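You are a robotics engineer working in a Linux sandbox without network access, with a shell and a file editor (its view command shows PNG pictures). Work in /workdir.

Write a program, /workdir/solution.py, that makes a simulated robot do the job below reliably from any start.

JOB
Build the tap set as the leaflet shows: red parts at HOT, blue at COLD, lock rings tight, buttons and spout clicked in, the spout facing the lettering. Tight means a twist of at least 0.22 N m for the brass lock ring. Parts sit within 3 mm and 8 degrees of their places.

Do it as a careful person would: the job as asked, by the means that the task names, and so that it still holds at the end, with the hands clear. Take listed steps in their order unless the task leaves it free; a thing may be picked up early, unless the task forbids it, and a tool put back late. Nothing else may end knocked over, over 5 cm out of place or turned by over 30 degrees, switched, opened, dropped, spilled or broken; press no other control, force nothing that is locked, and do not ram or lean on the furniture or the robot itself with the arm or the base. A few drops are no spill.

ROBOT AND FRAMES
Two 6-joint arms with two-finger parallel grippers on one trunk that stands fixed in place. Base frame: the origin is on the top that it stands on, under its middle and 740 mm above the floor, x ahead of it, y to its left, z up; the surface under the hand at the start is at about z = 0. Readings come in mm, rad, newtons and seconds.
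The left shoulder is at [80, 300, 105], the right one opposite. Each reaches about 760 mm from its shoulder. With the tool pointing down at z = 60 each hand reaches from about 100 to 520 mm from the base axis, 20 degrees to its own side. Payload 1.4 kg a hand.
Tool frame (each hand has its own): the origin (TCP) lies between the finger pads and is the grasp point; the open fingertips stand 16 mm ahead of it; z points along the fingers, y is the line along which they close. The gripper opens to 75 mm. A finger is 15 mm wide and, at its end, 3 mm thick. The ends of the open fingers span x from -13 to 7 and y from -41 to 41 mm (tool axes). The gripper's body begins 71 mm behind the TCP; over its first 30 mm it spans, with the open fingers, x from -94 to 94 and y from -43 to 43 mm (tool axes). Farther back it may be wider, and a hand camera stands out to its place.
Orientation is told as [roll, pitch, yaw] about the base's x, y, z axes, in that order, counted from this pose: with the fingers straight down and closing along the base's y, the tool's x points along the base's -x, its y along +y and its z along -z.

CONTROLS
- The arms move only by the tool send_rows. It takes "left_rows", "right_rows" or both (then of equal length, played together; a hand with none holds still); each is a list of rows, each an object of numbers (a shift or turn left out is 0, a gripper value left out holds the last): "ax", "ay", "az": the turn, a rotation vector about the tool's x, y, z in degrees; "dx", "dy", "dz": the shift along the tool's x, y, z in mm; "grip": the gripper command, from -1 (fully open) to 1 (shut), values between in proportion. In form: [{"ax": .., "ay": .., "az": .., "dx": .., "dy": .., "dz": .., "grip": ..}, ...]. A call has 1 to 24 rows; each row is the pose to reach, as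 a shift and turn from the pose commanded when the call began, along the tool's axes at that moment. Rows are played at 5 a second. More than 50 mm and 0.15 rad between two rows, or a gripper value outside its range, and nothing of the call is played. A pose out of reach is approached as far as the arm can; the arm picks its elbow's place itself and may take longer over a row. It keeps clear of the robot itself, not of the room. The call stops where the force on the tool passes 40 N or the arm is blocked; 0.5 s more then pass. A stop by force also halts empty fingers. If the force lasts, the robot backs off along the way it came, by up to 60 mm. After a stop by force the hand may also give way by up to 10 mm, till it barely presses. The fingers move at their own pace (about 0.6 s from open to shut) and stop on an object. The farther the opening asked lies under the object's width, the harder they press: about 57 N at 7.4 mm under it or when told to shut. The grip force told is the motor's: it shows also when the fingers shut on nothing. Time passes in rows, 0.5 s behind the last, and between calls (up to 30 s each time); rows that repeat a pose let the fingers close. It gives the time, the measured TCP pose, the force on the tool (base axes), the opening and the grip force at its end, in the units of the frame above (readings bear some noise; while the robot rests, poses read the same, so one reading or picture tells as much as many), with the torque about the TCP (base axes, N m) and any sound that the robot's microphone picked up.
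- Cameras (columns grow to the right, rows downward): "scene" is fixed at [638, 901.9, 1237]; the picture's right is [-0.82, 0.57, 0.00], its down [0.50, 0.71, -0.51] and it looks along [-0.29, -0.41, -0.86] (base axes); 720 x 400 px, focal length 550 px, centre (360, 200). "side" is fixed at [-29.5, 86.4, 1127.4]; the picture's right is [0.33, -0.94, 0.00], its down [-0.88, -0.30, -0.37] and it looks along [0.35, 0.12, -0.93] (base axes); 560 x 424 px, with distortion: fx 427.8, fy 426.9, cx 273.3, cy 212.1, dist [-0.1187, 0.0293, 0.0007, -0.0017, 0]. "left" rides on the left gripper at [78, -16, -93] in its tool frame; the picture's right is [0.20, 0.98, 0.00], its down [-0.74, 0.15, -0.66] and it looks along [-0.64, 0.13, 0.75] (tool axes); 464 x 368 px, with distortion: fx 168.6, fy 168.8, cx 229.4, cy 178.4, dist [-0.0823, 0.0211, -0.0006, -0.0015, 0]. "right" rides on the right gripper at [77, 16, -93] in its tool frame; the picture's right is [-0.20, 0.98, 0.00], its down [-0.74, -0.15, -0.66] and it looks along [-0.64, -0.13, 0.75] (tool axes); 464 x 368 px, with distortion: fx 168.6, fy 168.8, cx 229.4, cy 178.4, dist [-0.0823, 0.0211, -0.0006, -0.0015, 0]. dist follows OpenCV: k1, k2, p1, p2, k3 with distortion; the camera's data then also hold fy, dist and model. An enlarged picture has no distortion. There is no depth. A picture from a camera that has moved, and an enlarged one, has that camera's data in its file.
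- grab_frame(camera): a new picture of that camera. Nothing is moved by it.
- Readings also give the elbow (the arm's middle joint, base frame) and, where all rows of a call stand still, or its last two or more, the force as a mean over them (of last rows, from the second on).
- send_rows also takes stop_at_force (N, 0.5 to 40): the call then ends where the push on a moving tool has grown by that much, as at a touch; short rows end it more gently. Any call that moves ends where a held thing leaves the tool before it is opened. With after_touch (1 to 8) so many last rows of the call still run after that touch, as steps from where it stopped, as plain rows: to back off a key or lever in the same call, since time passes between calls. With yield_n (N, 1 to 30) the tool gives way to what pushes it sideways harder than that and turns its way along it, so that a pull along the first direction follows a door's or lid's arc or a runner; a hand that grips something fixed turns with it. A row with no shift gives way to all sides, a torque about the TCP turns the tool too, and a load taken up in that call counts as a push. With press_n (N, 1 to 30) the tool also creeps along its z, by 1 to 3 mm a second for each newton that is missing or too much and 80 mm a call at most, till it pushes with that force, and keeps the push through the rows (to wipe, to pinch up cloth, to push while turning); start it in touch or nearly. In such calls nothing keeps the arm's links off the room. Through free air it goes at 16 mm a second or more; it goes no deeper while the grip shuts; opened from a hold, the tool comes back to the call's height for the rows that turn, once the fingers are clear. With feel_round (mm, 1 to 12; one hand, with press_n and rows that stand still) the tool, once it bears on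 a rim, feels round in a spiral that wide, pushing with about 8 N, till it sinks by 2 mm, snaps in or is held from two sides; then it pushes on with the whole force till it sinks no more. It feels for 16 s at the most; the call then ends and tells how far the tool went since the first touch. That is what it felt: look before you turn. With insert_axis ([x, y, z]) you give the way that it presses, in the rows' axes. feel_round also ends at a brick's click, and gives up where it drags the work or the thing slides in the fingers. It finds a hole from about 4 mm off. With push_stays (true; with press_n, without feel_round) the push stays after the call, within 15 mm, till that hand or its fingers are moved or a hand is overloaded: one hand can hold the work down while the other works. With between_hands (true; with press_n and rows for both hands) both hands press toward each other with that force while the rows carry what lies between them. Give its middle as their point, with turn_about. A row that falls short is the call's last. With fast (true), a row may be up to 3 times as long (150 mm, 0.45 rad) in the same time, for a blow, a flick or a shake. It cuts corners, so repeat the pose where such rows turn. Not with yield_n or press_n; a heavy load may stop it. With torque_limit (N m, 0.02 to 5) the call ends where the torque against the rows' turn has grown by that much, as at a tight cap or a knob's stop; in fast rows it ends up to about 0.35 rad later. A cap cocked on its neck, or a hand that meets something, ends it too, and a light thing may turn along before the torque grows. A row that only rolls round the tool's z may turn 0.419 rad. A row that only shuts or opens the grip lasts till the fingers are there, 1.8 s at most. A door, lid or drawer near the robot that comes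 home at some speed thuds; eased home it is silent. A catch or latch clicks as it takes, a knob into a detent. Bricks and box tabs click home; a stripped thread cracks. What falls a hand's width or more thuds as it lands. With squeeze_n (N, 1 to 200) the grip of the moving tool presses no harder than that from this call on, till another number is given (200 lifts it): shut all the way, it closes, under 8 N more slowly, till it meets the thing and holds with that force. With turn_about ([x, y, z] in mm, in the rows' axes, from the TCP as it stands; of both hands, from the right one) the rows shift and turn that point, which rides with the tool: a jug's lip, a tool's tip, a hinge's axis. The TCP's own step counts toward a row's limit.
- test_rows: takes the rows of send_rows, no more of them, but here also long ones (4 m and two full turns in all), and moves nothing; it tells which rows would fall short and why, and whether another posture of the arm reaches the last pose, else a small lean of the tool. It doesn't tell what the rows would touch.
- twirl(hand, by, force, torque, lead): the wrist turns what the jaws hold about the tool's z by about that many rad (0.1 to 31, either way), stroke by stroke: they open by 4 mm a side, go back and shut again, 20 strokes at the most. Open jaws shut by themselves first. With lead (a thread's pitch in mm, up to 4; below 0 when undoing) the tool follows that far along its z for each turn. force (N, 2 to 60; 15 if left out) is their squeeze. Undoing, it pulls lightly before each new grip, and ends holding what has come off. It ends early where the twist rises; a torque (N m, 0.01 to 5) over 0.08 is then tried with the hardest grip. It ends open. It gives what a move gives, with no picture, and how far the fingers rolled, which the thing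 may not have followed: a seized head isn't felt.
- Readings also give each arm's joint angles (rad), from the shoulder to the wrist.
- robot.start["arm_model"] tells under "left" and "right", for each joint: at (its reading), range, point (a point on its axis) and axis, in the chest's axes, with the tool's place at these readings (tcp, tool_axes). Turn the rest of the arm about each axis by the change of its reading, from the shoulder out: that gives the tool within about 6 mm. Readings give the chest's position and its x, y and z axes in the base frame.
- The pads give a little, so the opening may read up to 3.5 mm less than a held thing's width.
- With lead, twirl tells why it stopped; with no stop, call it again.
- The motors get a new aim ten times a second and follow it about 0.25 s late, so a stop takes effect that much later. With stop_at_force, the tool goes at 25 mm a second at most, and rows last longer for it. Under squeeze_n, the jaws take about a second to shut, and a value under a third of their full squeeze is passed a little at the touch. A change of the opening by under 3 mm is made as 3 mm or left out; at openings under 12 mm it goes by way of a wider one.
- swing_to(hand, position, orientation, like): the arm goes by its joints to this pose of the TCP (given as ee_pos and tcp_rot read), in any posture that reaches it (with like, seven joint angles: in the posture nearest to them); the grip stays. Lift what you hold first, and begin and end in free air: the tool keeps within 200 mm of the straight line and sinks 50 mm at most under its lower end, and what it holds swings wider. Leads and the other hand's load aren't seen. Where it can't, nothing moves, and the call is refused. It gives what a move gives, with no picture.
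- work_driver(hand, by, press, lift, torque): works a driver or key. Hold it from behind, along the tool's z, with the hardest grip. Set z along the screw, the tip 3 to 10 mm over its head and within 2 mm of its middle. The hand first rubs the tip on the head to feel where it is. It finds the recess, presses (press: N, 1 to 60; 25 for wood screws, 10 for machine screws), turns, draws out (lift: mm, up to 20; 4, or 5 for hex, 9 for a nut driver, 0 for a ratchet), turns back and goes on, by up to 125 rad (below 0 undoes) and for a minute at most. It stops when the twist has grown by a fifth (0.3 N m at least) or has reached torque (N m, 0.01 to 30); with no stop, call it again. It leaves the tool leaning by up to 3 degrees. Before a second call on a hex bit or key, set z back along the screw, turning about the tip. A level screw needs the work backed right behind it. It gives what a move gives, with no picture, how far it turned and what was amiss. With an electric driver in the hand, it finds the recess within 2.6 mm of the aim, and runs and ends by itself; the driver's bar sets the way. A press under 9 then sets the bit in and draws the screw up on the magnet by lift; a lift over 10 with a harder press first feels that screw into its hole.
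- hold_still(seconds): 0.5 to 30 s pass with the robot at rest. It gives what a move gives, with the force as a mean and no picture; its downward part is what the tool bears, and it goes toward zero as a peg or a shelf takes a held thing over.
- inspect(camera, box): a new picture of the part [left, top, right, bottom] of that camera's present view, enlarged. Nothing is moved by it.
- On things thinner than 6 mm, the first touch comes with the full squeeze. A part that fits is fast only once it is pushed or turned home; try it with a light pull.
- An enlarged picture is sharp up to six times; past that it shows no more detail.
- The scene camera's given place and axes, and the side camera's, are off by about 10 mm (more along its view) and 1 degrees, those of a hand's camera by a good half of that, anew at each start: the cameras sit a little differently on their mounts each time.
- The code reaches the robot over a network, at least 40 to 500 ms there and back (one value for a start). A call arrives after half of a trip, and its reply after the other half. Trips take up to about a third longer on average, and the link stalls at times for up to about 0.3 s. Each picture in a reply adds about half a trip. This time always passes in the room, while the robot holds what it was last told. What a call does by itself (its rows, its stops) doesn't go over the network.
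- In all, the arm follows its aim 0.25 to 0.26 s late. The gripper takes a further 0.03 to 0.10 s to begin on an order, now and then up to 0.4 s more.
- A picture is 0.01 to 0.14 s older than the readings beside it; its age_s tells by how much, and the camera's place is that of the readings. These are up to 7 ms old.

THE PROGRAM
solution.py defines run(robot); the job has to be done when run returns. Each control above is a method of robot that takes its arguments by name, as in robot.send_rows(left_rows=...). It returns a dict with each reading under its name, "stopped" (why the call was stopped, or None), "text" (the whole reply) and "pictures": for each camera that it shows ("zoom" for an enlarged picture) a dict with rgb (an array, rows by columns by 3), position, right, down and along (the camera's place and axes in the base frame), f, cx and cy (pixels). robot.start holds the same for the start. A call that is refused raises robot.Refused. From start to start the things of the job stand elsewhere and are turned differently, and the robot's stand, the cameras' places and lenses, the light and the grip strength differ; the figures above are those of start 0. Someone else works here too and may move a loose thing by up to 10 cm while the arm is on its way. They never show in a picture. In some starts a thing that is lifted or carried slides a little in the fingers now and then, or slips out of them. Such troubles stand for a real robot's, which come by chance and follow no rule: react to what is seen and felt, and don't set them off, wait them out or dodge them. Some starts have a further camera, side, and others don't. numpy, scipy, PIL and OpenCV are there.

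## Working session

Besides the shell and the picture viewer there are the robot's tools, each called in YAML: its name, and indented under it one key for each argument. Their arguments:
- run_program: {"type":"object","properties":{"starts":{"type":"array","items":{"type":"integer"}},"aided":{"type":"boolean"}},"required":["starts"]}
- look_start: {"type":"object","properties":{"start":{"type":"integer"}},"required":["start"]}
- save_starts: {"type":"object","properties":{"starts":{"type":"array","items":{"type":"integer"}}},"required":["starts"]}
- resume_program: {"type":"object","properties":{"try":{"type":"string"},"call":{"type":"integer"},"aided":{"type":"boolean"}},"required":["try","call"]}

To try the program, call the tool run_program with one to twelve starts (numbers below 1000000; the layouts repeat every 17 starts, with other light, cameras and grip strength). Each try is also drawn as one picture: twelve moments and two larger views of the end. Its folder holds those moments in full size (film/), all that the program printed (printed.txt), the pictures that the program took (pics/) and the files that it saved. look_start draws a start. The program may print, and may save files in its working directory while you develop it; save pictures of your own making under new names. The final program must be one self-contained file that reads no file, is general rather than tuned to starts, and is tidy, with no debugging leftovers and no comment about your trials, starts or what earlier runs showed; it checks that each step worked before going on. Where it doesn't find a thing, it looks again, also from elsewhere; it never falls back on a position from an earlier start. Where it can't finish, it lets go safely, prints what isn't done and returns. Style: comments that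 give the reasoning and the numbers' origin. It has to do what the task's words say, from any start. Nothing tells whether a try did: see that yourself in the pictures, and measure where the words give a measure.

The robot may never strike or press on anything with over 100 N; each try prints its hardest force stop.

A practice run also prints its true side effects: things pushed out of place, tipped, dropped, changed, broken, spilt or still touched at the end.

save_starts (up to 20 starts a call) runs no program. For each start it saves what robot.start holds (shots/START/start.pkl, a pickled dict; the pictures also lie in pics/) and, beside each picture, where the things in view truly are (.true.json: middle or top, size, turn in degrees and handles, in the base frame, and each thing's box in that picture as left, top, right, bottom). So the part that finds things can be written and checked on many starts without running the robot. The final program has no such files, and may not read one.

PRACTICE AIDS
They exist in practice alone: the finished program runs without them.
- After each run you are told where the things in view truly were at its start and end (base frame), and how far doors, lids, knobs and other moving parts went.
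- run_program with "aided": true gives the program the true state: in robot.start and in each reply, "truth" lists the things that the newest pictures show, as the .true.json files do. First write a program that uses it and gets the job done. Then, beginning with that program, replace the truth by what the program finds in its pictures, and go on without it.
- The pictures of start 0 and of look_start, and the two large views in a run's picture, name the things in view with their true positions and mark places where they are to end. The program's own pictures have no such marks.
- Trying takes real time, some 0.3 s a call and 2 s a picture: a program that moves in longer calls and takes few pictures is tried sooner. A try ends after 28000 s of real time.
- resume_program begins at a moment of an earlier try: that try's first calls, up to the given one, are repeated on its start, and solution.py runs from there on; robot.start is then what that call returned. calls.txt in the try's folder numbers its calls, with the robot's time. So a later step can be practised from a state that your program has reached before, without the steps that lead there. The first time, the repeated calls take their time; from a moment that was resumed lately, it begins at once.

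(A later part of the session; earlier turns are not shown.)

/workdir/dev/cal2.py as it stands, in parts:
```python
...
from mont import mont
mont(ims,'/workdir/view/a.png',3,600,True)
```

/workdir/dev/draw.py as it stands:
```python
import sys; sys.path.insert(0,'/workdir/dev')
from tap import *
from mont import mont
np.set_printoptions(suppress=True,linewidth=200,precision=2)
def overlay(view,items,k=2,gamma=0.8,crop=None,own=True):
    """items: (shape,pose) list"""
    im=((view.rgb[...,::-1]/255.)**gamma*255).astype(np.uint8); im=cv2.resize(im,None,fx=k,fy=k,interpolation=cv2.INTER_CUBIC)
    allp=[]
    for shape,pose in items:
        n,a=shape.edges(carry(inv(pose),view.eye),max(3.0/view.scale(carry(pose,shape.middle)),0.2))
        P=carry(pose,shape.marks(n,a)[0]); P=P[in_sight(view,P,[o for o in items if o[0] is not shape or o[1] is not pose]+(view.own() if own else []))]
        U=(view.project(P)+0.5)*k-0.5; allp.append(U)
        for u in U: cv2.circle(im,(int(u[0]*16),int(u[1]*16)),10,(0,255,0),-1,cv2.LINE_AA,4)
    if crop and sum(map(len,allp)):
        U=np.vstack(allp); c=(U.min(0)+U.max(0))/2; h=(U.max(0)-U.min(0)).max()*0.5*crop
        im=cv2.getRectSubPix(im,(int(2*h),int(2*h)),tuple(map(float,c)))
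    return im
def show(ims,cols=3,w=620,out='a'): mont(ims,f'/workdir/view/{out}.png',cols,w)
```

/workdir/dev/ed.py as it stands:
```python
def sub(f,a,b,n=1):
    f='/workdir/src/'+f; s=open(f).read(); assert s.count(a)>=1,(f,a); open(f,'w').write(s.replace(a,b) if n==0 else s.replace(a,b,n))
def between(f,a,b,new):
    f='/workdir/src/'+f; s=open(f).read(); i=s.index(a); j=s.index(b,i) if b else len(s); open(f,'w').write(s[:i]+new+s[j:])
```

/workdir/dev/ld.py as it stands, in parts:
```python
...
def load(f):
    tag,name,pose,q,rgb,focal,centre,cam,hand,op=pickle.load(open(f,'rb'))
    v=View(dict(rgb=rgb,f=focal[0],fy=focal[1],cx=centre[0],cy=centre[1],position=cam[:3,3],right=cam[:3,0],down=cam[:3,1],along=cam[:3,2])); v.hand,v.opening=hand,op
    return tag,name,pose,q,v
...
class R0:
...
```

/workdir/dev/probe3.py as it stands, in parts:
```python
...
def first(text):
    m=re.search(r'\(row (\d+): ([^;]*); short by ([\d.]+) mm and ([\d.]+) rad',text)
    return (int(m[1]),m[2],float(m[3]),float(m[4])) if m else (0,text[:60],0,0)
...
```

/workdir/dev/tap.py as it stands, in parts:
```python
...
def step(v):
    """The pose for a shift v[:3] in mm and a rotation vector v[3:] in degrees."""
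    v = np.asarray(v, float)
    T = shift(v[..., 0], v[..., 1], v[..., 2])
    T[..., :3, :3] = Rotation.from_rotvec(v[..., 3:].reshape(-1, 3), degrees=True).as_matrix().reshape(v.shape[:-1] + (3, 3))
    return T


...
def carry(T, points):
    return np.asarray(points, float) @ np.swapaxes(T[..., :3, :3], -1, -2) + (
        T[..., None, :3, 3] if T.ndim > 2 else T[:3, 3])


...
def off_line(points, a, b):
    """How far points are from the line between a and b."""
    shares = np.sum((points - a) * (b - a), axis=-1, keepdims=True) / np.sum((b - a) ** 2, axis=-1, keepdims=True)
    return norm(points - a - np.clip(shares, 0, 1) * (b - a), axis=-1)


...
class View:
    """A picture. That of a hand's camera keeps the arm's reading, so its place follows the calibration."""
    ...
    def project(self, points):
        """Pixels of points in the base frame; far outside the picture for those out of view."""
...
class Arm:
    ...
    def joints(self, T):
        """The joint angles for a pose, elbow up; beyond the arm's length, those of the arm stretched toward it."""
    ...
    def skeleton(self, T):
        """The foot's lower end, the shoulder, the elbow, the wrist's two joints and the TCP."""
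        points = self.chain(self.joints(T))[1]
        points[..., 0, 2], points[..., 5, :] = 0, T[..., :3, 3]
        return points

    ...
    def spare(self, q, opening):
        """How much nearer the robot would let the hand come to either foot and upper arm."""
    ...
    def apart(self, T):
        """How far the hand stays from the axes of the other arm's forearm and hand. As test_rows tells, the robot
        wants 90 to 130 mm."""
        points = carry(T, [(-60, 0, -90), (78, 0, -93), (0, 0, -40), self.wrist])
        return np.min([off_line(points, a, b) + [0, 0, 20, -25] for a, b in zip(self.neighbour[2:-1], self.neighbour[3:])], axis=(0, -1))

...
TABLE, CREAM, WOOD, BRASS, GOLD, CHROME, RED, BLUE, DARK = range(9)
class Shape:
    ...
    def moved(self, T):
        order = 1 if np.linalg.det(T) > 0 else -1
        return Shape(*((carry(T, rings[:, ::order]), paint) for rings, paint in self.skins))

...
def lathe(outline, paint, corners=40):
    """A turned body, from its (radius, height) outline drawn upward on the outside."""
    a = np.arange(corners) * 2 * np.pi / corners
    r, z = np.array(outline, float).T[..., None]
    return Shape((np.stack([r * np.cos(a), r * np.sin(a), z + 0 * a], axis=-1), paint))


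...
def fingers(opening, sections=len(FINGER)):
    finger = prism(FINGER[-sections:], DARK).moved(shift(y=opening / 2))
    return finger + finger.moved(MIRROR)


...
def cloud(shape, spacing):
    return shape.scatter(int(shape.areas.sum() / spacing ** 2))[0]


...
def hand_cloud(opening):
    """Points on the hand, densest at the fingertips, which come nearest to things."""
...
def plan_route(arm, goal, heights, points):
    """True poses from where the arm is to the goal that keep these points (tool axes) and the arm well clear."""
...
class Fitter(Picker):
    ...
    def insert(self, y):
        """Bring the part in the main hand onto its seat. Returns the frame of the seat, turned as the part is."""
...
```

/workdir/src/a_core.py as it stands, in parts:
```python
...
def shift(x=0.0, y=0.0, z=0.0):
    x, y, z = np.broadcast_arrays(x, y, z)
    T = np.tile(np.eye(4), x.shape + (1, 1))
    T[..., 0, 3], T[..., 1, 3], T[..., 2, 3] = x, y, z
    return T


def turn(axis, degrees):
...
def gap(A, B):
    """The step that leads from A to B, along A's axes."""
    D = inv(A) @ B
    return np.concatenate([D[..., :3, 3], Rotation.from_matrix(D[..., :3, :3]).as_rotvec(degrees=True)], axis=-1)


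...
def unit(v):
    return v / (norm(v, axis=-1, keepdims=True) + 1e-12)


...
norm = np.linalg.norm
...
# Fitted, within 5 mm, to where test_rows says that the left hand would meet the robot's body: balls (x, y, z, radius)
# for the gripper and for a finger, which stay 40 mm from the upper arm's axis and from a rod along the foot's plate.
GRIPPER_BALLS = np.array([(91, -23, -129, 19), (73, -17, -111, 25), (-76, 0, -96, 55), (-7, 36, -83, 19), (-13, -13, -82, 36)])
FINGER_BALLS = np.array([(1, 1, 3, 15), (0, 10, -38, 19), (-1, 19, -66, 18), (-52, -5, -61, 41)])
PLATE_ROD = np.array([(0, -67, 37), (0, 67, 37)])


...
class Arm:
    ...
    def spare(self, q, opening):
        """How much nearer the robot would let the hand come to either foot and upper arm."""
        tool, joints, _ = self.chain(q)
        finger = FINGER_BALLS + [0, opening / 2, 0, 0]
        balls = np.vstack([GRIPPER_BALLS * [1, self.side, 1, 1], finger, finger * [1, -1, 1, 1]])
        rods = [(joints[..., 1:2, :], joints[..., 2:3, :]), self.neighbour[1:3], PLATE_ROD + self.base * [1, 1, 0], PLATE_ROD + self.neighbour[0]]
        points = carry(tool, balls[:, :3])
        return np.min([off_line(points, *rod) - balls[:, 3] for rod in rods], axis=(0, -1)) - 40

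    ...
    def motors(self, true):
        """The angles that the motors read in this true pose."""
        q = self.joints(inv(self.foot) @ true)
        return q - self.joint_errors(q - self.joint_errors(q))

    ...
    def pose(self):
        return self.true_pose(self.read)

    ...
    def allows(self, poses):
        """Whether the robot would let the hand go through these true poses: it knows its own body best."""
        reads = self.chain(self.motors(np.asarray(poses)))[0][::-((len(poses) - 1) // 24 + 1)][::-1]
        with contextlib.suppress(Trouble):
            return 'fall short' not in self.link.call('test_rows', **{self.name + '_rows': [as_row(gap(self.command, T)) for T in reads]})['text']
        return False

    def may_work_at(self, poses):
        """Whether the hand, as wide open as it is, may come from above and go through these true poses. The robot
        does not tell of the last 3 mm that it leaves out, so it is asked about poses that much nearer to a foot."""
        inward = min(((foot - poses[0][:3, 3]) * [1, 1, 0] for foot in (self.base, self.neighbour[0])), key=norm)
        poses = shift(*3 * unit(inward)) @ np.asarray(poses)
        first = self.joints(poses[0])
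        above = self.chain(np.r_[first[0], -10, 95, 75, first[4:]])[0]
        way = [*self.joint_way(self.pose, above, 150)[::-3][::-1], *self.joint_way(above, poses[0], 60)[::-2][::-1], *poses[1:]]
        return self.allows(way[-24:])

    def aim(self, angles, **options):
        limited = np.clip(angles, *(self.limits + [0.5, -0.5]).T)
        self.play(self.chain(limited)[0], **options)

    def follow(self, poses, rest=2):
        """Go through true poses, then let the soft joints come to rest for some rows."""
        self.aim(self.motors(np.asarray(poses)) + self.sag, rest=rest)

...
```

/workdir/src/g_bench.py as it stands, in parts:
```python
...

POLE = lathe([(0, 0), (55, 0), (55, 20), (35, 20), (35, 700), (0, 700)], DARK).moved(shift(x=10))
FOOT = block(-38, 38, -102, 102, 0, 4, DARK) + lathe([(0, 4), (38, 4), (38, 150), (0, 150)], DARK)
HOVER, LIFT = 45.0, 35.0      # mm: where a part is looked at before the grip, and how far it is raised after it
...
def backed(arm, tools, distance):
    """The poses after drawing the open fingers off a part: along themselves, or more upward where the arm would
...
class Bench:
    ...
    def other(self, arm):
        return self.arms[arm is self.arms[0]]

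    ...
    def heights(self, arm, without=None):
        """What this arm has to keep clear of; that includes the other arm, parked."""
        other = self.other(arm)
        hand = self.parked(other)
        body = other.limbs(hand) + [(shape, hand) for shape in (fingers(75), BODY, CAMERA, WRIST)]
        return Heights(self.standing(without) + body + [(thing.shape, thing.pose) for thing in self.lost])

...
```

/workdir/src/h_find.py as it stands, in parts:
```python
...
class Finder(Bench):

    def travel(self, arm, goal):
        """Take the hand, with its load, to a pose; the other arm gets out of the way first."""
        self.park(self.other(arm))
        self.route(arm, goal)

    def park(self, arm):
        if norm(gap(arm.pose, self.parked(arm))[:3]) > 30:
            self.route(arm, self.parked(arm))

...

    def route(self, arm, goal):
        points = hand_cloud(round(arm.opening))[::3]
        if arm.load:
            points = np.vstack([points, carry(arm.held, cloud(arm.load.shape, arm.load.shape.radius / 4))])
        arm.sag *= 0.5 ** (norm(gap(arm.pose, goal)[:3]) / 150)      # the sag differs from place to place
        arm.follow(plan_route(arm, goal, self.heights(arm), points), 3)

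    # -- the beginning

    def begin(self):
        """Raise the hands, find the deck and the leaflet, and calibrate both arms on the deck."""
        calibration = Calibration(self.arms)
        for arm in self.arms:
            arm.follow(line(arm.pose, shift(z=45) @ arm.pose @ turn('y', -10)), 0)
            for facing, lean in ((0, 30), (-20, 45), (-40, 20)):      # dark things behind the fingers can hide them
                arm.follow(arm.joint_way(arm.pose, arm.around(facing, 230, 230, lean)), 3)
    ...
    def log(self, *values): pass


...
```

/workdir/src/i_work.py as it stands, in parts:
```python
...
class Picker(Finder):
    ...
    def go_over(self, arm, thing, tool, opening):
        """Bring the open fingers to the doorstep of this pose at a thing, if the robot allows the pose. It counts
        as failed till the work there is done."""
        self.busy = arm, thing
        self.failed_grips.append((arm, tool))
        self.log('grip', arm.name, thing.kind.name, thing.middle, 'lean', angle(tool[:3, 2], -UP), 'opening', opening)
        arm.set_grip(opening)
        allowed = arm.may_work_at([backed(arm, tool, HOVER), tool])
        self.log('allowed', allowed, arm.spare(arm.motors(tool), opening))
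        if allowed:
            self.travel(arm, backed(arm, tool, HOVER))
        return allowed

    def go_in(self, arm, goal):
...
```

run_program:
  starts: [0]
  aided: true

```text
start 0: the program ran to its end; ended at 131 s after 806 calls; force stops 0; side effects: none; picture: runs/050_start0/film.png
truly, at the start (base frame, mm): red valve middle [408.0, 296.0, 38.0], turned -75.0 degrees; silver bell cover middle [196.0, 299.0, 19.0], turned 8.0 degrees; gold cross handle middle [221.0, -167.0, 11.0], turned -112.0 degrees; blue valve middle [121.0, 463.0, 38.0], turned 43.0 degrees; silver bell cover middle [314.0, -90.0, 19.0], turned 147.0 degrees; gold cross handle middle [223.0, -69.0, 11.0], turned -10.0 degrees; gold spout collar middle [613.0, 480.0, 7.0], turned 3.0 degrees; brass lock ring middle [361.0, 613.0, 8.0], turned 37.0 degrees; red button middle [118.0, 378.0, 6.0], turned 78.0 degrees; brass lock ring middle [233.0, 543.0, 8.0], turned -80.0 degrees; blue button middle [121.0, 122.0, 6.0], turned -175.0 degrees; silver spout middle [406.0, 413.0, 14.0], turned 96.0 degrees; valve block middle [294.0, 455.0, 13.0], turned -90.0 degrees; tap set leaflet middle [560.0, 102.0, 133.0], turned -88.0 degrees
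truly, at the end (base frame, mm): red valve middle [408.0, 296.0, 38.0], turned -75.0 degrees; silver bell cover middle [196.0, 299.0, 19.0], turned 8.0 degrees; gold cross handle middle [221.0, -167.0, 11.0], turned -112.0 degrees; blue valve middle [121.0, 463.0, 38.0], turned 43.0 degrees; silver bell cover middle [314.0, -90.0, 19.0], turned 147.0 degrees; gold cross handle middle [223.0, -69.0, 11.0], turned -10.0 degrees; gold spout collar middle [613.0, 480.0, 7.0], turned 3.0 degrees; brass lock ring middle [361.0, 613.0, 8.0], turned 37.0 degrees; red button middle [118.0, 378.0, 6.0], turned 78.0 degrees; brass lock ring middle [233.0, 543.0, 8.0], turned -80.0 degrees; blue button middle [121.0, 122.0, 6.0], turned -175.0 degrees; silver spout middle [406.0, 413.0, 14.0], turned 96.0 degrees; valve block middle [294.0, 455.0, 13.0], turned -90.0 degrees; tap set leaflet middle [560.0, 102.0, 133.0], turned -88.0 degrees
```

```bash
cd /workdir/dev; cat ld.py | head -40; cat > /tmp/p3.py <<'E'
import sys; sys.path.insert(0,'/workdir/dev')
from ld import *
import collections
O=pickle.load(open('/workdir/runs/050_start0/probe.pkl','rb'))
print(collections.Counter((n,f[1][:40]) for n,T,f,t in O))
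print(collections.Counter((f[0]) for n,T,f,t in O))
def balls(side):
    finger = FINGER_BALLS + [0, 25, 0, 0]
    return np.vstack([GRIPPER_BALLS * [1, side, 1, 1], finger, finger * [1, -1, 1, 1]])
rows=[]
for n,T,f,t in O:
    if f[0]>4 and 'body' in f[1]:
        k=f[0]-4; B=balls(1 if n=='left' else -1)
        d=norm(gap(T[k-1],T[k])[:3]); s=np.clip(1-f[2]/d,0,1)
        P=T[k-1]@step(gap(T[k-1],T[k])*s); p=carry(P,B[:,:3]); m=norm(p[:,:2]-[10,0],axis=1)-B[:,3]; i=m.argmin()
        rows.append((m[i],i,*p[i],P[2,3]))
rows=np.array(rows); print(len(rows)); o=np.argsort(rows[:,4]); print(rows[o][::6].round())
E
python3 /tmp/p3.py
```

```text
import sys,pickle,glob; sys.path.insert(0,'/workdir/dev'); sys.path.insert(0,'/workdir')
from draw import *
def load(f):
    tag,name,pose,q,rgb,focal,centre,cam,hand,op=pickle.load(open(f,'rb'))
    v=View(dict(rgb=rgb,f=focal[0],fy=focal[1],cx=centre[0],cy=centre[1],position=cam[:3,3],right=cam[:3,0],down=cam[:3,1],along=cam[:3,2])); v.hand,v.opening=hand,op
    return tag,name,pose,q,v
K={k.name:k for k in (RED_VALVE,BLUE_VALVE,RING,BELL,HANDLE,RED_BUTTON,BLUE_BUTTON,COLLAR,SPOUT,BLOCK)}
K['leaflet']=LEAFLET
def load2(f):
    D=pickle.load(open(f,'rb')); v=View(D['view']); v.hand,v.opening=D['view']['hand'],D['view']['opening']
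    D['standing']=[(POLE,np.eye(4)),(FOOT,shift(60,300)),(FOOT,shift(60,-300))]+[(K[n].shape,p) for n,p in D['things']]+[(DECK,D['deck'])]
    return D,v
class R0:
    def __init__(s,n): s.start=pickle.load(open(f'/workdir/shots/{n%17}/start.pkl','rb'))
def job(run,number):
    j=Fitter(R0(int(run.split('start')[1]))); D,v=load2(f'/workdir/runs/{run}/{number:03d}.pkl'); F=pickle.load(open(f'/workdir/runs/{run}/found.pkl','rb'))
    j.deck=D['deck']; j.choose(j.arms[int(j.deck[1,3]<0)])
    for a,e in zip(j.arms,F[2]): a.set_errors(e)
    j.things=[Thing(K[n],p) for n,p in D['things']]
    for t in j.things:
        g=gap(j.deck,t.pose); t.fitted=abs(g[0])<0.01 and min(abs(g[1]-y) for y in (-100,0,100))<0.01
    return j,D,v
Arm.allows=lambda *a:True
Arm.may_work_at=lambda *a:True
Counter({('right', "the arm would meet the robot's body"): 333, ('left', "the arm would meet the robot's body"): 332, ('left', 'every row is in reach'): 50, ('right', 'every row is in reach'): 48, ('left', 'joint 4 at its end (1 is at the shoulder'): 11, ('right', 'joint 4 at its end (1 is at the shoulder'): 10, ('right', 'joint 6 at its end (1 is at the shoulder'): 8, ('left', 'joint 6 at its end (1 is at the shoulder'): 7, ('right', 'joint 4, 6 at its end (1 is at the shoul'): 1})
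Counter({15: 132, 14: 114, 0: 98, 13: 80, 16: 75, 17: 62, 12: 47, 18: 46, 19: 42, 11: 32, 20: 17, 21: 16, 10: 14, 23: 7, 9: 6, 22: 5, 24: 3, 8: 2, 3: 1, 6: 1})
664
[[  28.    5.   50.   16.   16.   36.]
 [  38.    5.   48.  -38.   35.   26.]
 [  66.    9.   13.  -81.   44.   32.]
 [  44.    5.   28.  -56.   52.   48.]
 [  68.    9.    1.  -83.   61.   51.]
 [  34.    3.   51.   34.   66.   28.]
 [  30.   11.   34.   41.   70.   28.]
 [  24.    9.   33.   31.   73.   58.]
 [  15.   11.   38.  -16.   76.   29.]
 [  23.    8.   65.  -32.   78.   24.]
 [ 114.    6.   73. -117.   79.   33.]
 [  11.    0.   38.  -11.   81.   36.]
 [  25.   11.    1.   42.   83.   29.]
 [  38.   10.   52.   38.   85.   38.]
 [  19.    7.   45.   12.   87.   24.]
 [  18.    5.   39.  -16.   89.   78.]
 [  11.    1.   45.    8.   90.   26.]
 [  11.    2.   62.   40.   91.   33.]
 [  34.    7.   17.  -51.   94.   26.]
 [  16.   11.   15.  -34.   95.   45.]
 [  23.    8.   65.  -31.   96.   17.]
 [  26.   11.   51.   16.   99.   28.]
 [  15.    1.   42.  -24.  100.   26.]
 [  16.    1.   51.    3.  101.   31.]
 [  76.    8.   93.   83.  104.   34.]
 [  13.    6.   41.    4.  105.   57.]
 [  51.    8.  -30.  -83.  107.   40.]
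 [  12.    1.   43.   17.  107.   31.]
 [  18.   11.   11.   36.  109.   54.]
 [  18.    7.   39.  -22.  111.   43.]
 [  17.    4.   63.   -2.  112.   30.]
 [  92.   12.   64. -121.  113.   34.]
 [ -15.    2.   48.   14.  114.   21.]
 [  30.    7.   58.   -1.  115.   44.]
 [  49.   12.   27.  -89.  117.   43.]
 [   8.   11.   28.   18.  118.   56.]
 [ -19.    2.   46.    3.  118.   51.]
 [  26.    2.   24.  -79.  119.   20.]
 [   4.    0.   27.  -15.  121.   36.]
 [  33.    7.   24.   49.  122.   52.]
 [  13.    8.   62.  -15.  122.   55.]
 [  -3.    2.   40.   42.  123.   32.]
 [  -3.    2.   32.   47.  124.   37.]
 [  13.    1.   11.  -38.  126.   24.]
 [  10.    4.   56.    3.  128.   52.]
 [  22.    3.   50.   -9.  128.   44.]
 [  12.   11.   40.   -2.  130.   60.]
 [   1.    3.   12.   20.  131.   84.]
 [   5.    1.    9.  -30.  131.   61.]
 [   8.    2.   72.    9.  132.   53.]
 [   8.    1.   14.   33.  133.   43.]
 [  20.    2.   78.   32.  135.   19.]
 [  11.   12.   54.   27.  136.   59.]
 [  40.   12.  -25.   73.  137.   72.]
 [   5.    1.   12.  -30.  137.   36.]
 [  -3.    0.   21.   12.  138.   14.]
 [  39.    2.   31.   91.  140.   34.]
 [  23.    2.   88.   -4.  141.   50.]
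 [   3.    1.   15.  -28.  141.   41.]
 [  18.    2.   77.   28.  142.   45.]
 [  -8.    1.   18.   15.  142.   30.]
 [   6.    0.    2.   24.  144.   45.]
 [  25.    1.   -2.   49.  146.   28.]
 [ -30.    2.   35.    2.  147.   44.]
 [   7.    2.   67.   23.  148.   45.]
 [  -0.    0.   12.   19.  149.   22.]
 [ -15.    2.   39.  -28.  150.   49.]
 [  36.    5.  -14.   46.  151.  138.]
 [  65.    0.    6.   84.  152.   19.]
 [ -12.    0.   16.    3.  153.   15.]
 [  -7.    2.   58.    3.  154.   69.]
 [  -2.    0.   10.  -17.  155.   30.]
 [   4.    2.   11.   59.  156.   67.]
 [  -8.    2.   54.  -17.  158.   54.]
 [   2.    3.    6.  -21.  160.  121.]
 [  -6.    0.   13.   13.  160.   21.]
 [   2.    1.   19.   25.  164.   41.]
 [ -13.    0.   12.    5.  165.   38.]
 [  -4.    2.   55.  -25.  166.   48.]
 [  37.   12.   -3.  -77.  168.  102.]
 [   9.    1.   -7.   30.  170.   58.]
 [  18.    0.   31.   31.  172.   43.]
 [  64.    7.   18.   82.  174.  101.]
 [ 115.    0.   62. -124.  175.   29.]
 [  14.    1.   21.   38.  178.   51.]
 [ -16.    0.    9.   -3.  181.   64.]
 [  -6.    2.   53.  -25.  184.   85.]
 [ -32.    2.   16.  -23.  187.  134.]
 [  -1.    7.   -0.   13.  192.  135.]
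 [  18.    0.  -17.   26.  195.   59.]
 [   2.    7.   30.   -4.  201.  168.]
 [ -23.    2.   27.  -27.  208.  115.]
 [  -1.    7.    6.   17.  214.  173.]
 [  15.    0.   31.   26.  221.   86.]
 [ -11.    7.    3.    1.  225.  206.]
 [ -14.   12.   36.   -5.  228.  146.]
 [  22.    1.  -29.   26.  237.  174.]
 [ -33.   12.   18.   -1.  242.  165.]
 [  21.   11.   -7.  -35.  245.  195.]
 [  25.    1.  -21.  -39.  250.  140.]
 [   9.    4.   -6.  -42.  257.  176.]
 [ -47.    2.   15.   -7.  263.  156.]
 [ -12.    0.   10.   -7.  268.  152.]
 [ -37.   12.   11.   -4.  276.  226.]
 [  14.    4.  -26.  -34.  283.  215.]
 [ -19.    4.   -6.    1.  298.  227.]
 [ -48.    2.    9.    7.  308.  187.]
 [   7.   12.   26.   45.  318.  261.]
 [  28.    1.  -38.   23.  331.  246.]
 [   4.    4.  -28.  -12.  351.  286.]
 [ -15.    7.   13.    0.  379.  301.]]
```

```bash
cd /workdir/dev; cat > /tmp/p4.py <<'E'
import sys; sys.path.insert(0,'/workdir/dev')
from ld import *
O=pickle.load(open('/workdir/runs/050_start0/probe.pkl','rb'))
j=Fitter(R0(0)); A={a.name:a for a in j.arms}
def balls(side):
    finger = FINGER_BALLS + [0, 25, 0, 0]
    return np.vstack([GRIPPER_BALLS * [1, side, 1, 1], finger, finger * [1, -1, 1, 1]])
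P=[];W=[];S=[];Ts=[]
for n,T,f,t in O:
    if f[0]>4 and 'body' in f[1]:
        k=f[0]-4; B=balls(1 if n=='left' else -1); a=A[n]
        d=norm(gap(T[k-1],T[k])[:3]); s=np.clip(1-f[2]/d,0,1)
        X=T[k-1]@step(gap(T[k-1],T[k])*s); P.append(carry(X,B[:,:3])); W.append(a.skeleton(X)); S.append((a.side,a.spare(a.joints(X),50),a.apart(X),f[2],d)); Ts.append(X)
P,W,S,Ts=map(np.array,(P,W,S,Ts)); r=B[:,3]
print(np.percentile(S[:,1],[0,5,25,50]),np.percentile(S[:,2],[0,5,25,50]),np.percentile(S[:,3]/S[:,4],[0,5,25,50,75,95]))
import matplotlib
E
python3 /tmp/p4.py 2>&1 | tail -5
cat >> /tmp/p4.py <<'E'
E
sed -i '/import matplotlib/d' /tmp/p4.py; cat >> /tmp/p4.py <<'E'
# carve: the free space = all hand points in the poses just allowed
hc=hand_cloud(50)
img=np.full((900,1500,3),255,np.uint8)
pts=carry(Ts,np.vstack([carry(np.eye(4),cloud(s,6.0)) for s in (fingers(50),BODY,CAMERA,WRIST)])).reshape(-1,3)
for i,(z0,z1) in enumerate([(0,25),(25,50),(50,75),(75,100),(100,125),(125,150),(150,180),(180,210),(210,250),(250,290),(290,330),(330,380),(380,440),(440,520)]):
    q=pts[(pts[:,2]>=z0)&(pts[:,2]<z1)&(np.abs(pts[:,:2]).max(1)<148)]
    ox,oy=300*(i%5)+150,300*(i//5)+150
    img[(oy-q[:,0]).astype(int),(ox-q[:,1]).astype(int)]=(0,0,0)
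    cv2.circle(img,(ox,oy-10),35,(0,0,255)); cv2.putText(img,'%d-%d'%(z0,z1),(ox-140,oy+140),0,0.6,(255,0,0),2)
cv2.imwrite('/workdir/view/a.png',img)
E
python3 /tmp/p4.py
```

```text
[-6.67 18.45 60.76 86.52] [197.1  251.86 304.52 340.97] [0.11 0.19 0.41 0.67 0.87 1.1 ]
Traceback (most recent call last):
  File "/tmp/p4.py", line 16, in <module>
    import matplotlib
ModuleNotFoundError: No module named 'matplotlib'
[-6.67 18.45 60.76 86.52] [197.1  251.86 304.52 340.97] [0.11 0.19 0.41 0.67 0.87 1.1 ]
```

View /workdir/view/a.png

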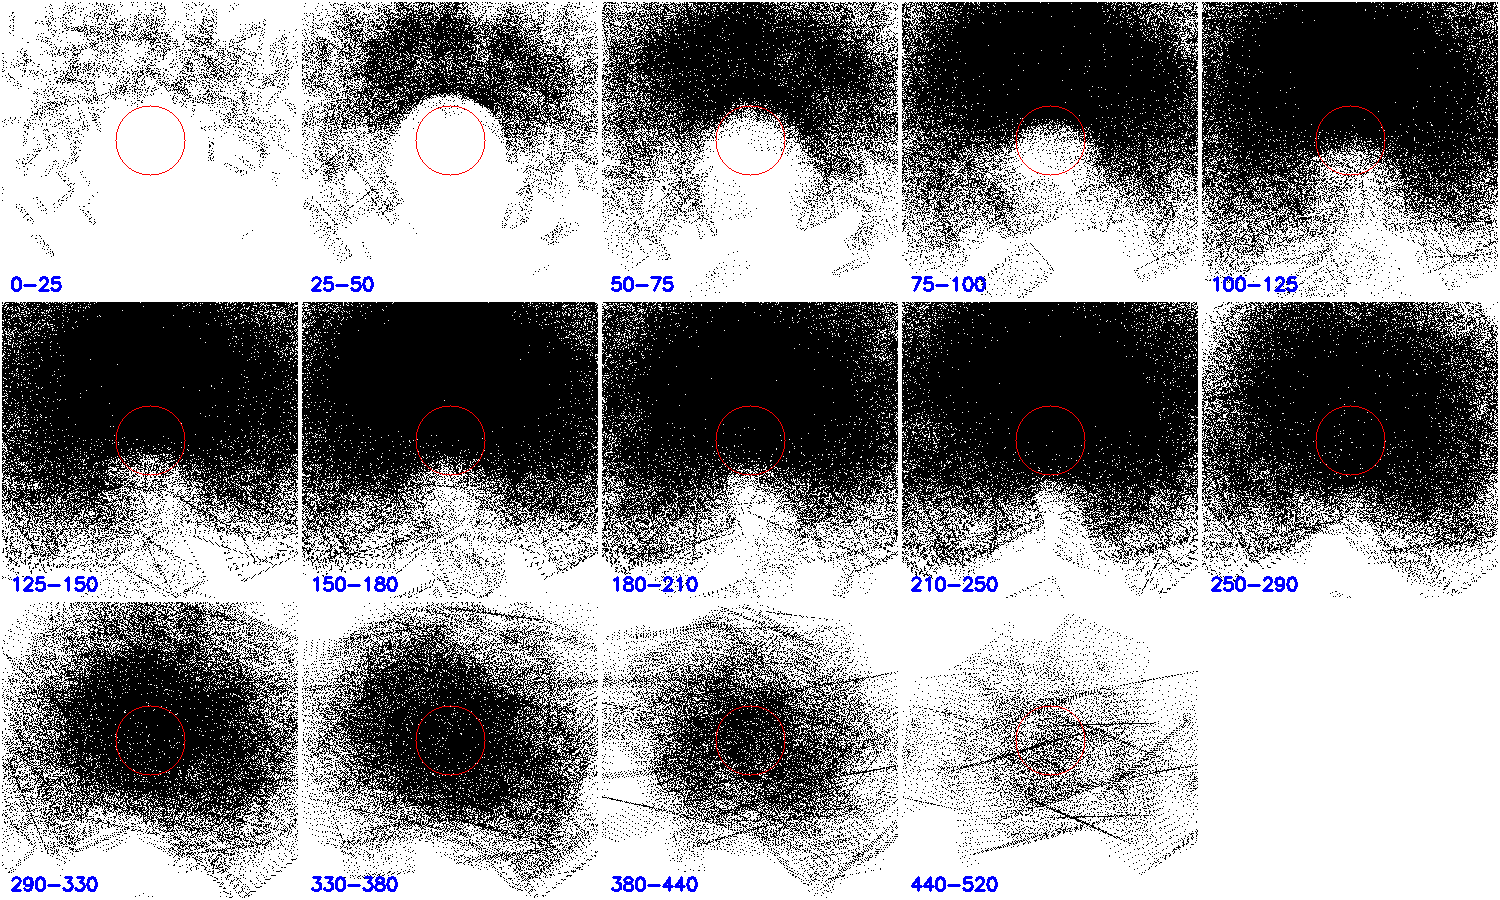

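```bash
cd /workdir/dev; cat >> /tmp/p4.py <<'E'
def marg(x):
    pts=np.concatenate([P,W[:,3:5]],axis=1); rr=np.r_[r,x[6],x[7]]
    a=off_line(pts,np.array([x[0],0,0]),np.array([x[0]+x[1]*7,0,700]))-rr-x[2]
    b=norm(pts-[x[3],0,x[4]],axis=-1)-rr-x[5]
    return np.stack([a,b],1).reshape(len(P),-1)
keep=S[:,1]>8
x=np.array([10,-35,25,0,10,45,30,30.])
for t in range(2): x=least_squares(lambda x:marg(x).min(1)[keep],x,loss='soft_l1',f_scale=3).x
print(x.round(1),np.percentile(marg(x).min(1)[keep],[1,5,25,50,75,95,99]).round(1)); print(np.bincount(marg(x).argmin(1),minlength=30).reshape(2,-1))
ims=[]
for n in range(17):
    st=pickle.load(open(f'/workdir/shots/{n}/start.pkl','rb')); v=View(st['pictures']['scene']); im=np.ascontiguousarray(v.rgb[...,::-1])
    for p in v.project(np.array([[x[0]+x[1]*z/100,0,z] for z in range(0,700,50)])): cv2.circle(im,p.astype(int),2,(0,0,255),-1)
    cv2.putText(im,'%d %s'%(n,np.round(st['pictures']['side']['position']) if 'side' in st['pictures'] else ''),(250,380),0,0.6,(0,0,255),2)
    ims.append(im[:,240:][:400,:480])
ims=[cv2.resize(i,(360,300)) for i in ims[:16]]
cv2.imwrite('/workdir/view/a.png',np.vstack([np.hstack(ims[k:k+4]) for k in range(0,16,4)]))
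E
python3 /tmp/p4.py
```

```text
[-6.67 18.45 60.76 86.52] [197.1  251.86 304.52 340.97] [0.11 0.19 0.41 0.67 0.87 1.1 ]
[ 43.2 -36.8   8.8 -13.6  36.   58.1  30.   30. ] [-19.  -13.2  -4.3  -0.    3.7  22.6  47.4]
[[ 65  47 108   2  10   8   1   8  19  12   2  11  36   0   0]
 [  2  11  14   0   0  75  29   8  38  72  28  16  42   0   0]]
```

View /workdir/view/a.png

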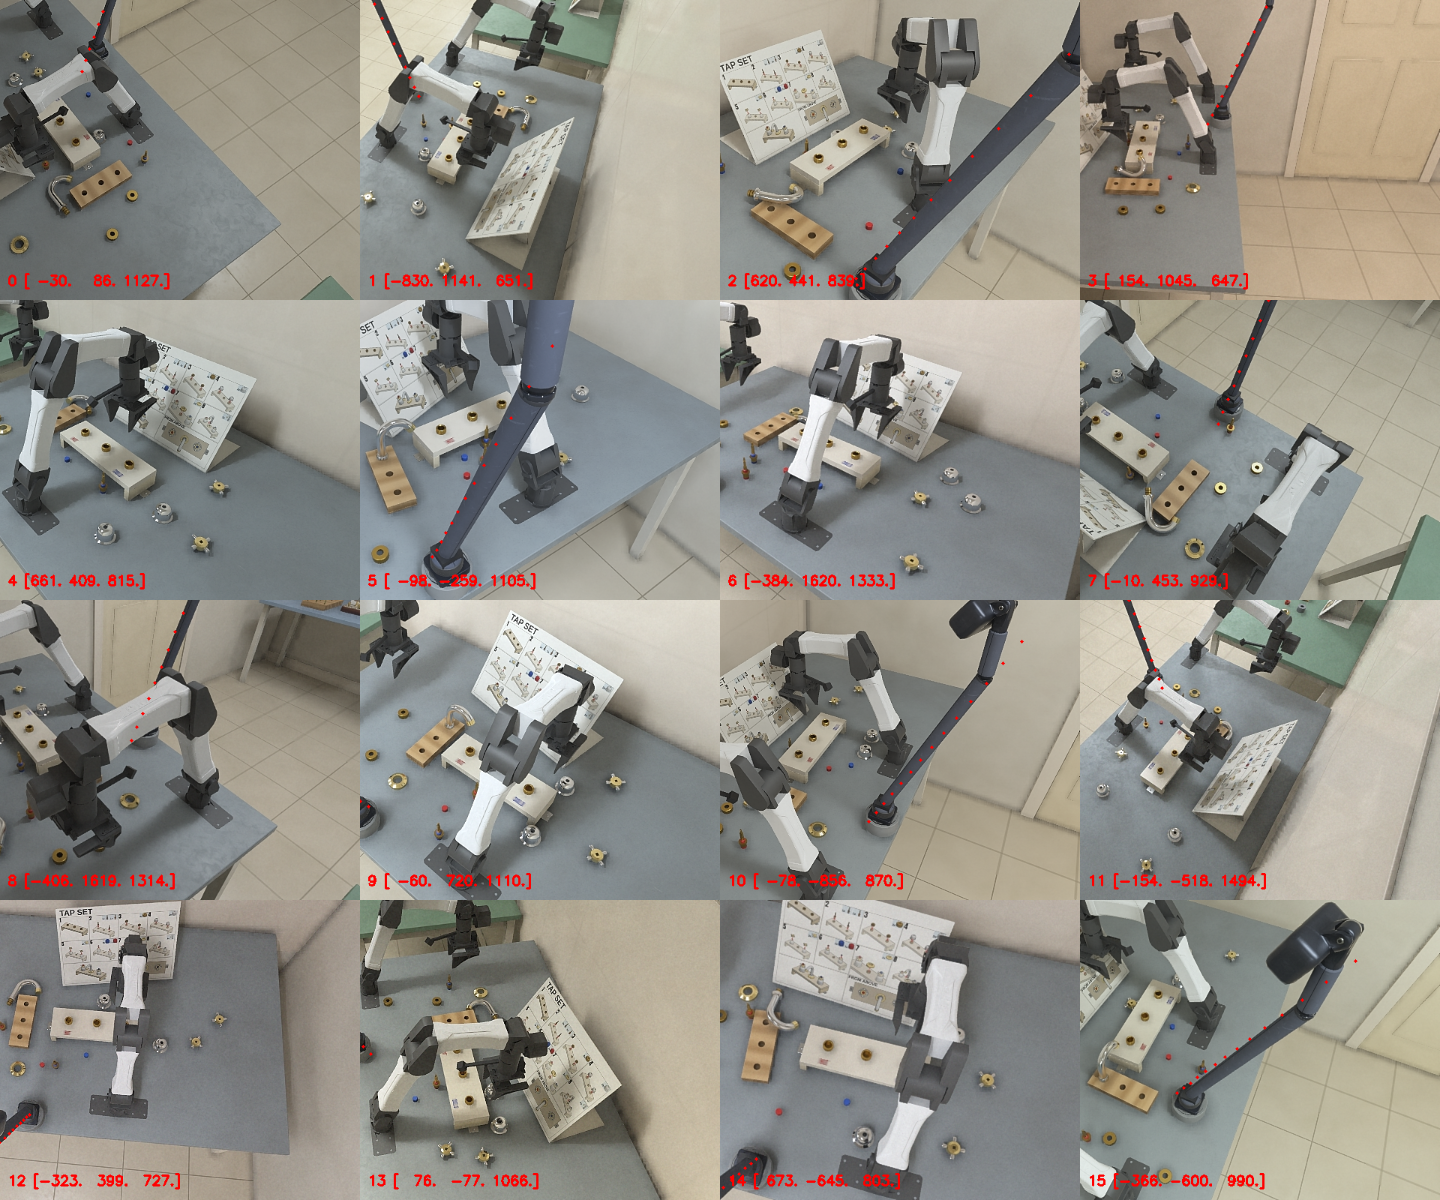

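```bash
cd /workdir/dev; sed -i '/^ims=\[\]/,$d' /tmp/p4.py; cat >> /tmp/p4.py <<'E'
def marg(x):
    return off_line(P,np.array([x[0],0,x[1]]),np.array([x[2],0,560]))-r-x[3]
for fix in (None,40):
    x=np.array([0,40,-165,40.])
    f=lambda x:np.r_[marg(x).min(1)[keep],0 if fix is None else 100*(x[3]-fix)]
    x=least_squares(f,x,loss='soft_l1',f_scale=3).x
    print(x.round(1),np.percentile(marg(x).min(1)[keep],[1,5,25,50,75,95,99]).round(1))
for x in ([0,30,-165,40],[5,30,-165,40],[10,20,-165,40]):
    m=marg(np.array(x,float)); e=m.min(1); print(x,np.percentile(e[keep],[1,5,25,50,75,95,99]).round(1))
    z=P[np.arange(len(P)),m.argmin(1),2]; print([np.percentile(e[keep&(z>a)&(z<a+60)],[5,50,95]).round() for a in range(0,300,60)])
E
python3 /tmp/p4.py
```

```text
[-6.67 18.45 60.76 86.52] [197.1  251.86 304.52 340.97] [0.11 0.19 0.41 0.67 0.87 1.1 ]
[ 43.2 -36.8   8.8 -13.6  36.   58.1  30.   30. ] [-19.  -13.2  -4.3  -0.    3.7  22.6  47.4]
[[ 65  47 108   2  10   8   1   8  19  12   2  11  36   0   0]
 [  2  11  14   0   0  75  29   8  38  72  28  16  42   0   0]]
[ 150.5 -284.  -207.5   28.9] [-22.9 -17.7  -5.4   0.    5.5  28.6  51.7]
[   7.1   24.5 -223.8   40. ] [-29.8 -22.2  -7.   -0.5   4.6  23.9  44.9]
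[0, 30, -165, 40] [-34.3 -27.2 -14.5  -6.2   3.1  21.9  43.1]
[array([ 4.,  7., 12.]), array([-17.,  -0.,  37.]), array([-27.,  -9.,  11.]), array([-29., -14.,   8.]), array([-34., -16.,  -5.])]
[5, 30, -165, 40] [-36.5 -28.8 -17.   -8.9  -0.6  19.4  40.4]
[array([-0.,  3.,  8.]), array([-19.,  -4.,  36.]), array([-28., -12.,  12.]), array([-31., -17.,   6.]), array([-36., -18.,  -4.])]
[10, 20, -165, 40] [-37.5 -29.5 -18.  -10.3  -2.   18.6  39.7]
[array([-5.,  1.,  7.]), array([-20.,  -5.,  34.]), array([-29., -13.,  12.]), array([-32., -19.,   5.]), array([-37., -19.,  -5.])]
```

```bash
cd /workdir; python3 - <<'E'
import sys; sys.path.insert(0,'dev')
from ed import *
between('a_core.py','    def may_work_at(self, poses):','    def aim(self','''    def inward(self, pose):
        """The pose 3 mm nearer to the nearest part of the robot's body. That is the one to ask the robot about,
        since it does not tell of the last 3 mm that it leaves out."""
        ways = (np.array([self.base, self.neighbour[0], POLE_ROD[0]]) - pose[:3, 3]) * [1, 1, 0]
        return shift(*3 * unit(min(ways, key=norm))) @ pose

''')
sub('a_core.py',"for the gripper and for a finger, which stay 40 mm from the upper arm's axis and from a rod along the foot's plate.","for the gripper and for a finger, which stay 40 mm from the upper arm's axis, from a rod along the foot's plate\n# and, less exactly, from one along the camera pole, which stands between the arms and leans back.")
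sub('a_core.py',"PLATE_ROD = np.array([(0, -67, 37), (0, 67, 37)])","PLATE_ROD = np.array([(0, -67, 37), (0, 67, 37)])\nPOLE_ROD = np.array([(10, 0, 25), (-200, 0, 560)])")
sub('a_core.py','''        """How much nearer the robot would let the hand come to either foot and upper arm."""''','''        """How much nearer the robot would let the hand come to its body."""''')
sub('a_core.py',"        rods = [(joints[..., 1:2, :], joints[..., 2:3, :]), self.neighbour[1:3], PLATE_ROD + self.base * [1, 1, 0], PLATE_ROD + self.neighbour[0]]\n",
"        upper_arms = [(joints[..., 1:2, :], joints[..., 2:3, :]), self.neighbour[1:3]]\n        rods = upper_arms + [PLATE_ROD + self.base * [1, 1, 0], PLATE_ROD + self.neighbour[0], POLE_ROD]\n")
sub('g_bench.py',"POLE = lathe([(0, 0), (55, 0), (55, 20), (35, 20), (35, 700), (0, 700)], DARK).moved(shift(x=10))",
"POLE = (lathe([(0, 0), (50, 0), (50, 30), (38, 30), (38, 70), (0, 70)], DARK)\n        + lathe([(0, 0), (24, 0), (24, 530), (0, 530)], DARK).moved(shift(z=55) @ turn('y', -18)))")
sub('h_find.py','''    def travel(self, arm, goal):
        """Take the hand, with its load, to a pose; the other arm gets out of the way first."""
        self.park(self.other(arm))
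        self.route(arm, goal)
''','''    def travel(self, arm, goal, *then):
        """Take the hand, with its load, to a pose; the other arm gets out of the way first. If more poses are to
        follow, it sets out only where the robot allows them. Returns whether it did."""
        self.park(self.other(arm))
        return self.route(arm, goal, *then)
''')
between('h_find.py','    def route(self, arm, goal):','    # -- the beginning','''    def route(self, arm, goal, *then):
        points = hand_cloud(round(arm.opening))[::3]
        if arm.load:
            points = np.vstack([points, carry(arm.held, cloud(arm.load.shape, arm.load.shape.radius / 4))])
        way = plan_route(arm, goal, self.heights(arm), points)
        if then and not arm.allows([*way, *then]):
            return False
        arm.sag *= 0.5 ** (norm(gap(arm.pose, goal)[:3]) / 150)      # the sag differs from place to place
        arm.follow(way, 3)
        return True

''')
sub('i_work.py','''        allowed = arm.may_work_at([backed(arm, tool, HOVER), tool])
        self.log('allowed', allowed, arm.spare(arm.motors(tool), opening))
        if allowed:
            self.travel(arm, backed(arm, tool, HOVER))
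        return allowed
''','''        self.log('spare', arm.spare(arm.motors(tool), opening))
        return self.travel(arm, backed(arm, tool, HOVER), arm.inward(tool))
''')
E
python3 dev/build.py; grep -n "may_work_at" src/*.py dev/feas.py dev/rnd.py; awk '/STEP blue button/{f=1} f' runs/048_start15/log.txt | grep -v "scan\|seed\|spout score\| try " | cut -c1-200 | head -70
```

```text
2083 STEP blue button -100.00
2083 costs 227.07 251.47 inf
2083 grip right blue button [ 160.32 -235.37    6.27] lean 14.96 opening 75.00
2094 allowed True 7.79
2097 #189 seen blue button 0.76 [ 0.31 -0.65  1.69 -0.02  0.05  0.35]
2106 in [ 5.09 -5.37 -3.45  1.24  1.36 -0.21]
2106 TROUBLE the fingers met something on their way
2115 FOUND blue button [ 161.21 -235.35    6.29]
2115 STEP blue button -100.00
2115 costs 323.79 284.35 402.63
2115 grip right blue button [ 161.21 -235.35    6.29] lean 22.31 opening 75.00
2125 allowed False 4.42
2125 costs 403.79 272.14 481.28
2125 move to [ 360.65 -151.43    0.  ] 0.00
2125 grip left blue button [ 161.21 -235.35    6.29] lean 37.26 opening 33.00
2134 allowed False 1.05
2134 costs 403.79 354.14 511.93
2134 grip right blue button [ 161.21 -235.35    6.29] lean 22.31 opening 75.00
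2143 allowed False 4.42
2143 costs 469.22 350.66 447.61
2143 move to [ 334.42 -137.19    0.  ] 0.00
2143 grip left blue button [ 161.21 -235.35    6.29] lean 37.26 opening 33.00
2152 allowed False 1.05
2152 costs 469.22 434.58 inf
2152 grip right blue button [ 161.21 -235.35    6.29] lean 37.30 opening 33.00
2161 allowed False -0.65
2161 costs 483.79 445.38 579.89
2161 grip right blue button [ 161.21 -235.35    6.29] lean 22.31 opening 75.00
2170 allowed False 4.42
2170 costs 549.22 438.79 inf
2170 move to [383.41 -58.79   0.  ] 0.00
2170 grip left blue button [ 161.21 -235.35    6.29] lean 37.26 opening 33.00
2178 allowed False 1.05
2178 costs 549.22 513.16 500.39
2178 push 0.00 [ 0. 30.  0.] 27.61
2178 grip left blue button [ 161.21 -235.35    6.29] lean 27.61 opening 0.00
2187 allowed False 9.32
2187 costs 549.22 520.23 557.93
2187 grip right blue button [ 161.21 -235.35    6.29] lean 37.30 opening 33.00
2195 allowed False -0.65
2195 costs 563.79 516.85 579.49
2195 grip right blue button [ 161.21 -235.35    6.29] lean 22.31 opening 75.00
2204 allowed False 4.42
2204 costs 629.22 518.98 532.04
2204 push 0.00 [ 0. 45.  0.] 29.36
2204 grip left blue button [ 161.21 -235.35    6.29] lean 29.36 opening 0.00
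2213 allowed False 11.37
2213 costs 629.22 526.19 521.71
2213 push 0.00 [ 0. 45.  0.] 32.00
2213 grip left blue button [ 161.21 -235.35    6.29] lean 32.00 opening 0.00
2221 allowed False 8.68
2221 TROUBLE no grip on the blue button lets it be fitted
2233 FOUND blue button [ 161.26 -236.16    6.27]
2233 STEP blue button -100.00
2233 costs 655.43 531.37 645.89
2233 move to [ 375.19 -172.55    0.  ] 0.00
2233 grip left blue button [ 161.26 -236.16    6.27] lean 37.41 opening 33.00
2243 allowed False 0.90
2243 costs 655.43 613.94 inf
2243 grip right blue button [ 161.26 -236.16    6.27] lean 22.46 opening 75.00
2252 allowed False 3.77
2252 costs 701.46 622.39 783.37
2252 move to [ 344.44 -168.26    0.  ] 0.00
2252 grip left blue button [ 161.26 -236.16    6.27] lean 37.41 opening 33.00
2261 allowed False 0.90
2261 costs 701.46 689.24 inf
2261 grip right blue button [ 161.26 -236.16    6.27] lean 37.40 opening 33.00
2270 allowed False -0.49
2270 costs 735.43 704.26 inf
2270 grip right blue button [ 161.26 -236.16    6.27] lean 22.46 opening 75.00
```

```bash
cd /workdir; awk '$1>=2093 && $1<=2108' runs/048_start15/moves.txt | cut -c1-220; for d in runs/0[2-4]*_start15 runs/0[2-4]*_start32; do echo $d; awk '/STEP blue button/{f=1} /STEP spout collar|STEP collar/{f=0} f' $d/log.txt 2>/dev/null | grep -E "costs|grip |TROUBLE|push|draw| in " | cut -c1-150 | head -8; done
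```

```text
2097 r follow route 10 at [ 153.2 -210.5   64.6] q [ 48. -39. 128.  77.  11.  45.] cmd-read [-0.48 -0.99  0.66  0.03  0.03  0.03] F [-0.5  0.2  0.9]
2100 r settle go_in 8 at [ 153.6 -213.5   55.6] q [ 47. -40. 131.  75.  11.  44.] cmd-read [0.37 0.02 0.14 0.04 0.11 0.34] F [-0.5  0.7  1.4]
2102 r glide reach 6 at [ 147.7 -217.8   23.5] q [ 47. -39. 138.  69.  10.  44.] cmd-read [ 0.76  0.49  1.13 -2.86  0.59  0.04] F [-3.4 -0.4  7.8]
2103 r glide reach 2 at [ 147.5 -218.2   23.1] q [ 48. -39. 138.  69.  11.  45.] cmd-read [ 0.24  0.41  1.29 -3.64  0.44 -0.51] F [-3.7 -1.3  9. ]
2104 r glide reach 2 at [ 147.9 -218.2   23.1] q [ 48. -40. 138.  69.  11.  45.] cmd-read [ 0.06  0.59  1.41 -4.29  0.24 -0.58] F [-3.6  0.6  9.4]
2105 r glide reach 2 at [ 147.4 -219.    22.2] q [ 48. -39. 138.  69.  11.  44.] cmd-read [ 0.2   0.49  1.5  -4.28  0.33 -0.55] F [-6.7  0.3 10.9]
2106 r glide reach 2 at [ 147.3 -218.8   22.3] q [ 48. -39. 138.  69.  11.  44.] cmd-read [ 0.12  0.3   1.65 -4.27  0.29 -0.56] F [-4.4  0.8 10.4]
runs/024_start15
runs/025_start15
runs/028_start15
1393 grip right blue button [ 160.01 -237.15    6.29] lean 29.90
1400 TROUBLE the right arm stopped: out of reach
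1413 grip right blue button [ 159.69 -237.63    6.34] lean 37.26
1419 TROUBLE the arm cannot reach that grip on the blue button
1431 grip right blue button [ 161.24 -236.73    6.3 ] lean 15.25
1437 TROUBLE the arm cannot reach that grip on the blue button
1447 grip right blue button [ 159.91 -236.5     6.37] lean 29.29
1453 TROUBLE the arm cannot reach that grip on the blue button
runs/030_start15
runs/036_start15
runs/040_start15
runs/041_start15
runs/045_start15
1314 costs inf inf
1314 TROUBLE neither hand can take the blue button where it lies
1347 costs inf inf
1347 TROUBLE neither hand can take the blue button where it lies
1376 costs inf inf
1376 TROUBLE neither hand can take the blue button where it lies
1407 costs inf inf
1407 TROUBLE neither hand can take the blue button where it lies
runs/048_start15
2083 costs 227.07 251.47 inf
2083 grip right blue button [ 160.32 -235.37    6.27] lean 14.96 opening 75.00
2106 in [ 5.09 -5.37 -3.45  1.24  1.36 -0.21]
2106 TROUBLE the fingers met something on their way
2115 costs 323.79 284.35 402.63
2115 grip right blue button [ 161.21 -235.35    6.29] lean 22.31 opening 75.00
2125 costs 403.79 272.14 481.28
2125 grip left blue button [ 161.21 -235.35    6.29] lean 37.26 opening 33.00
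runs/049_start15
runs/048_start32
```

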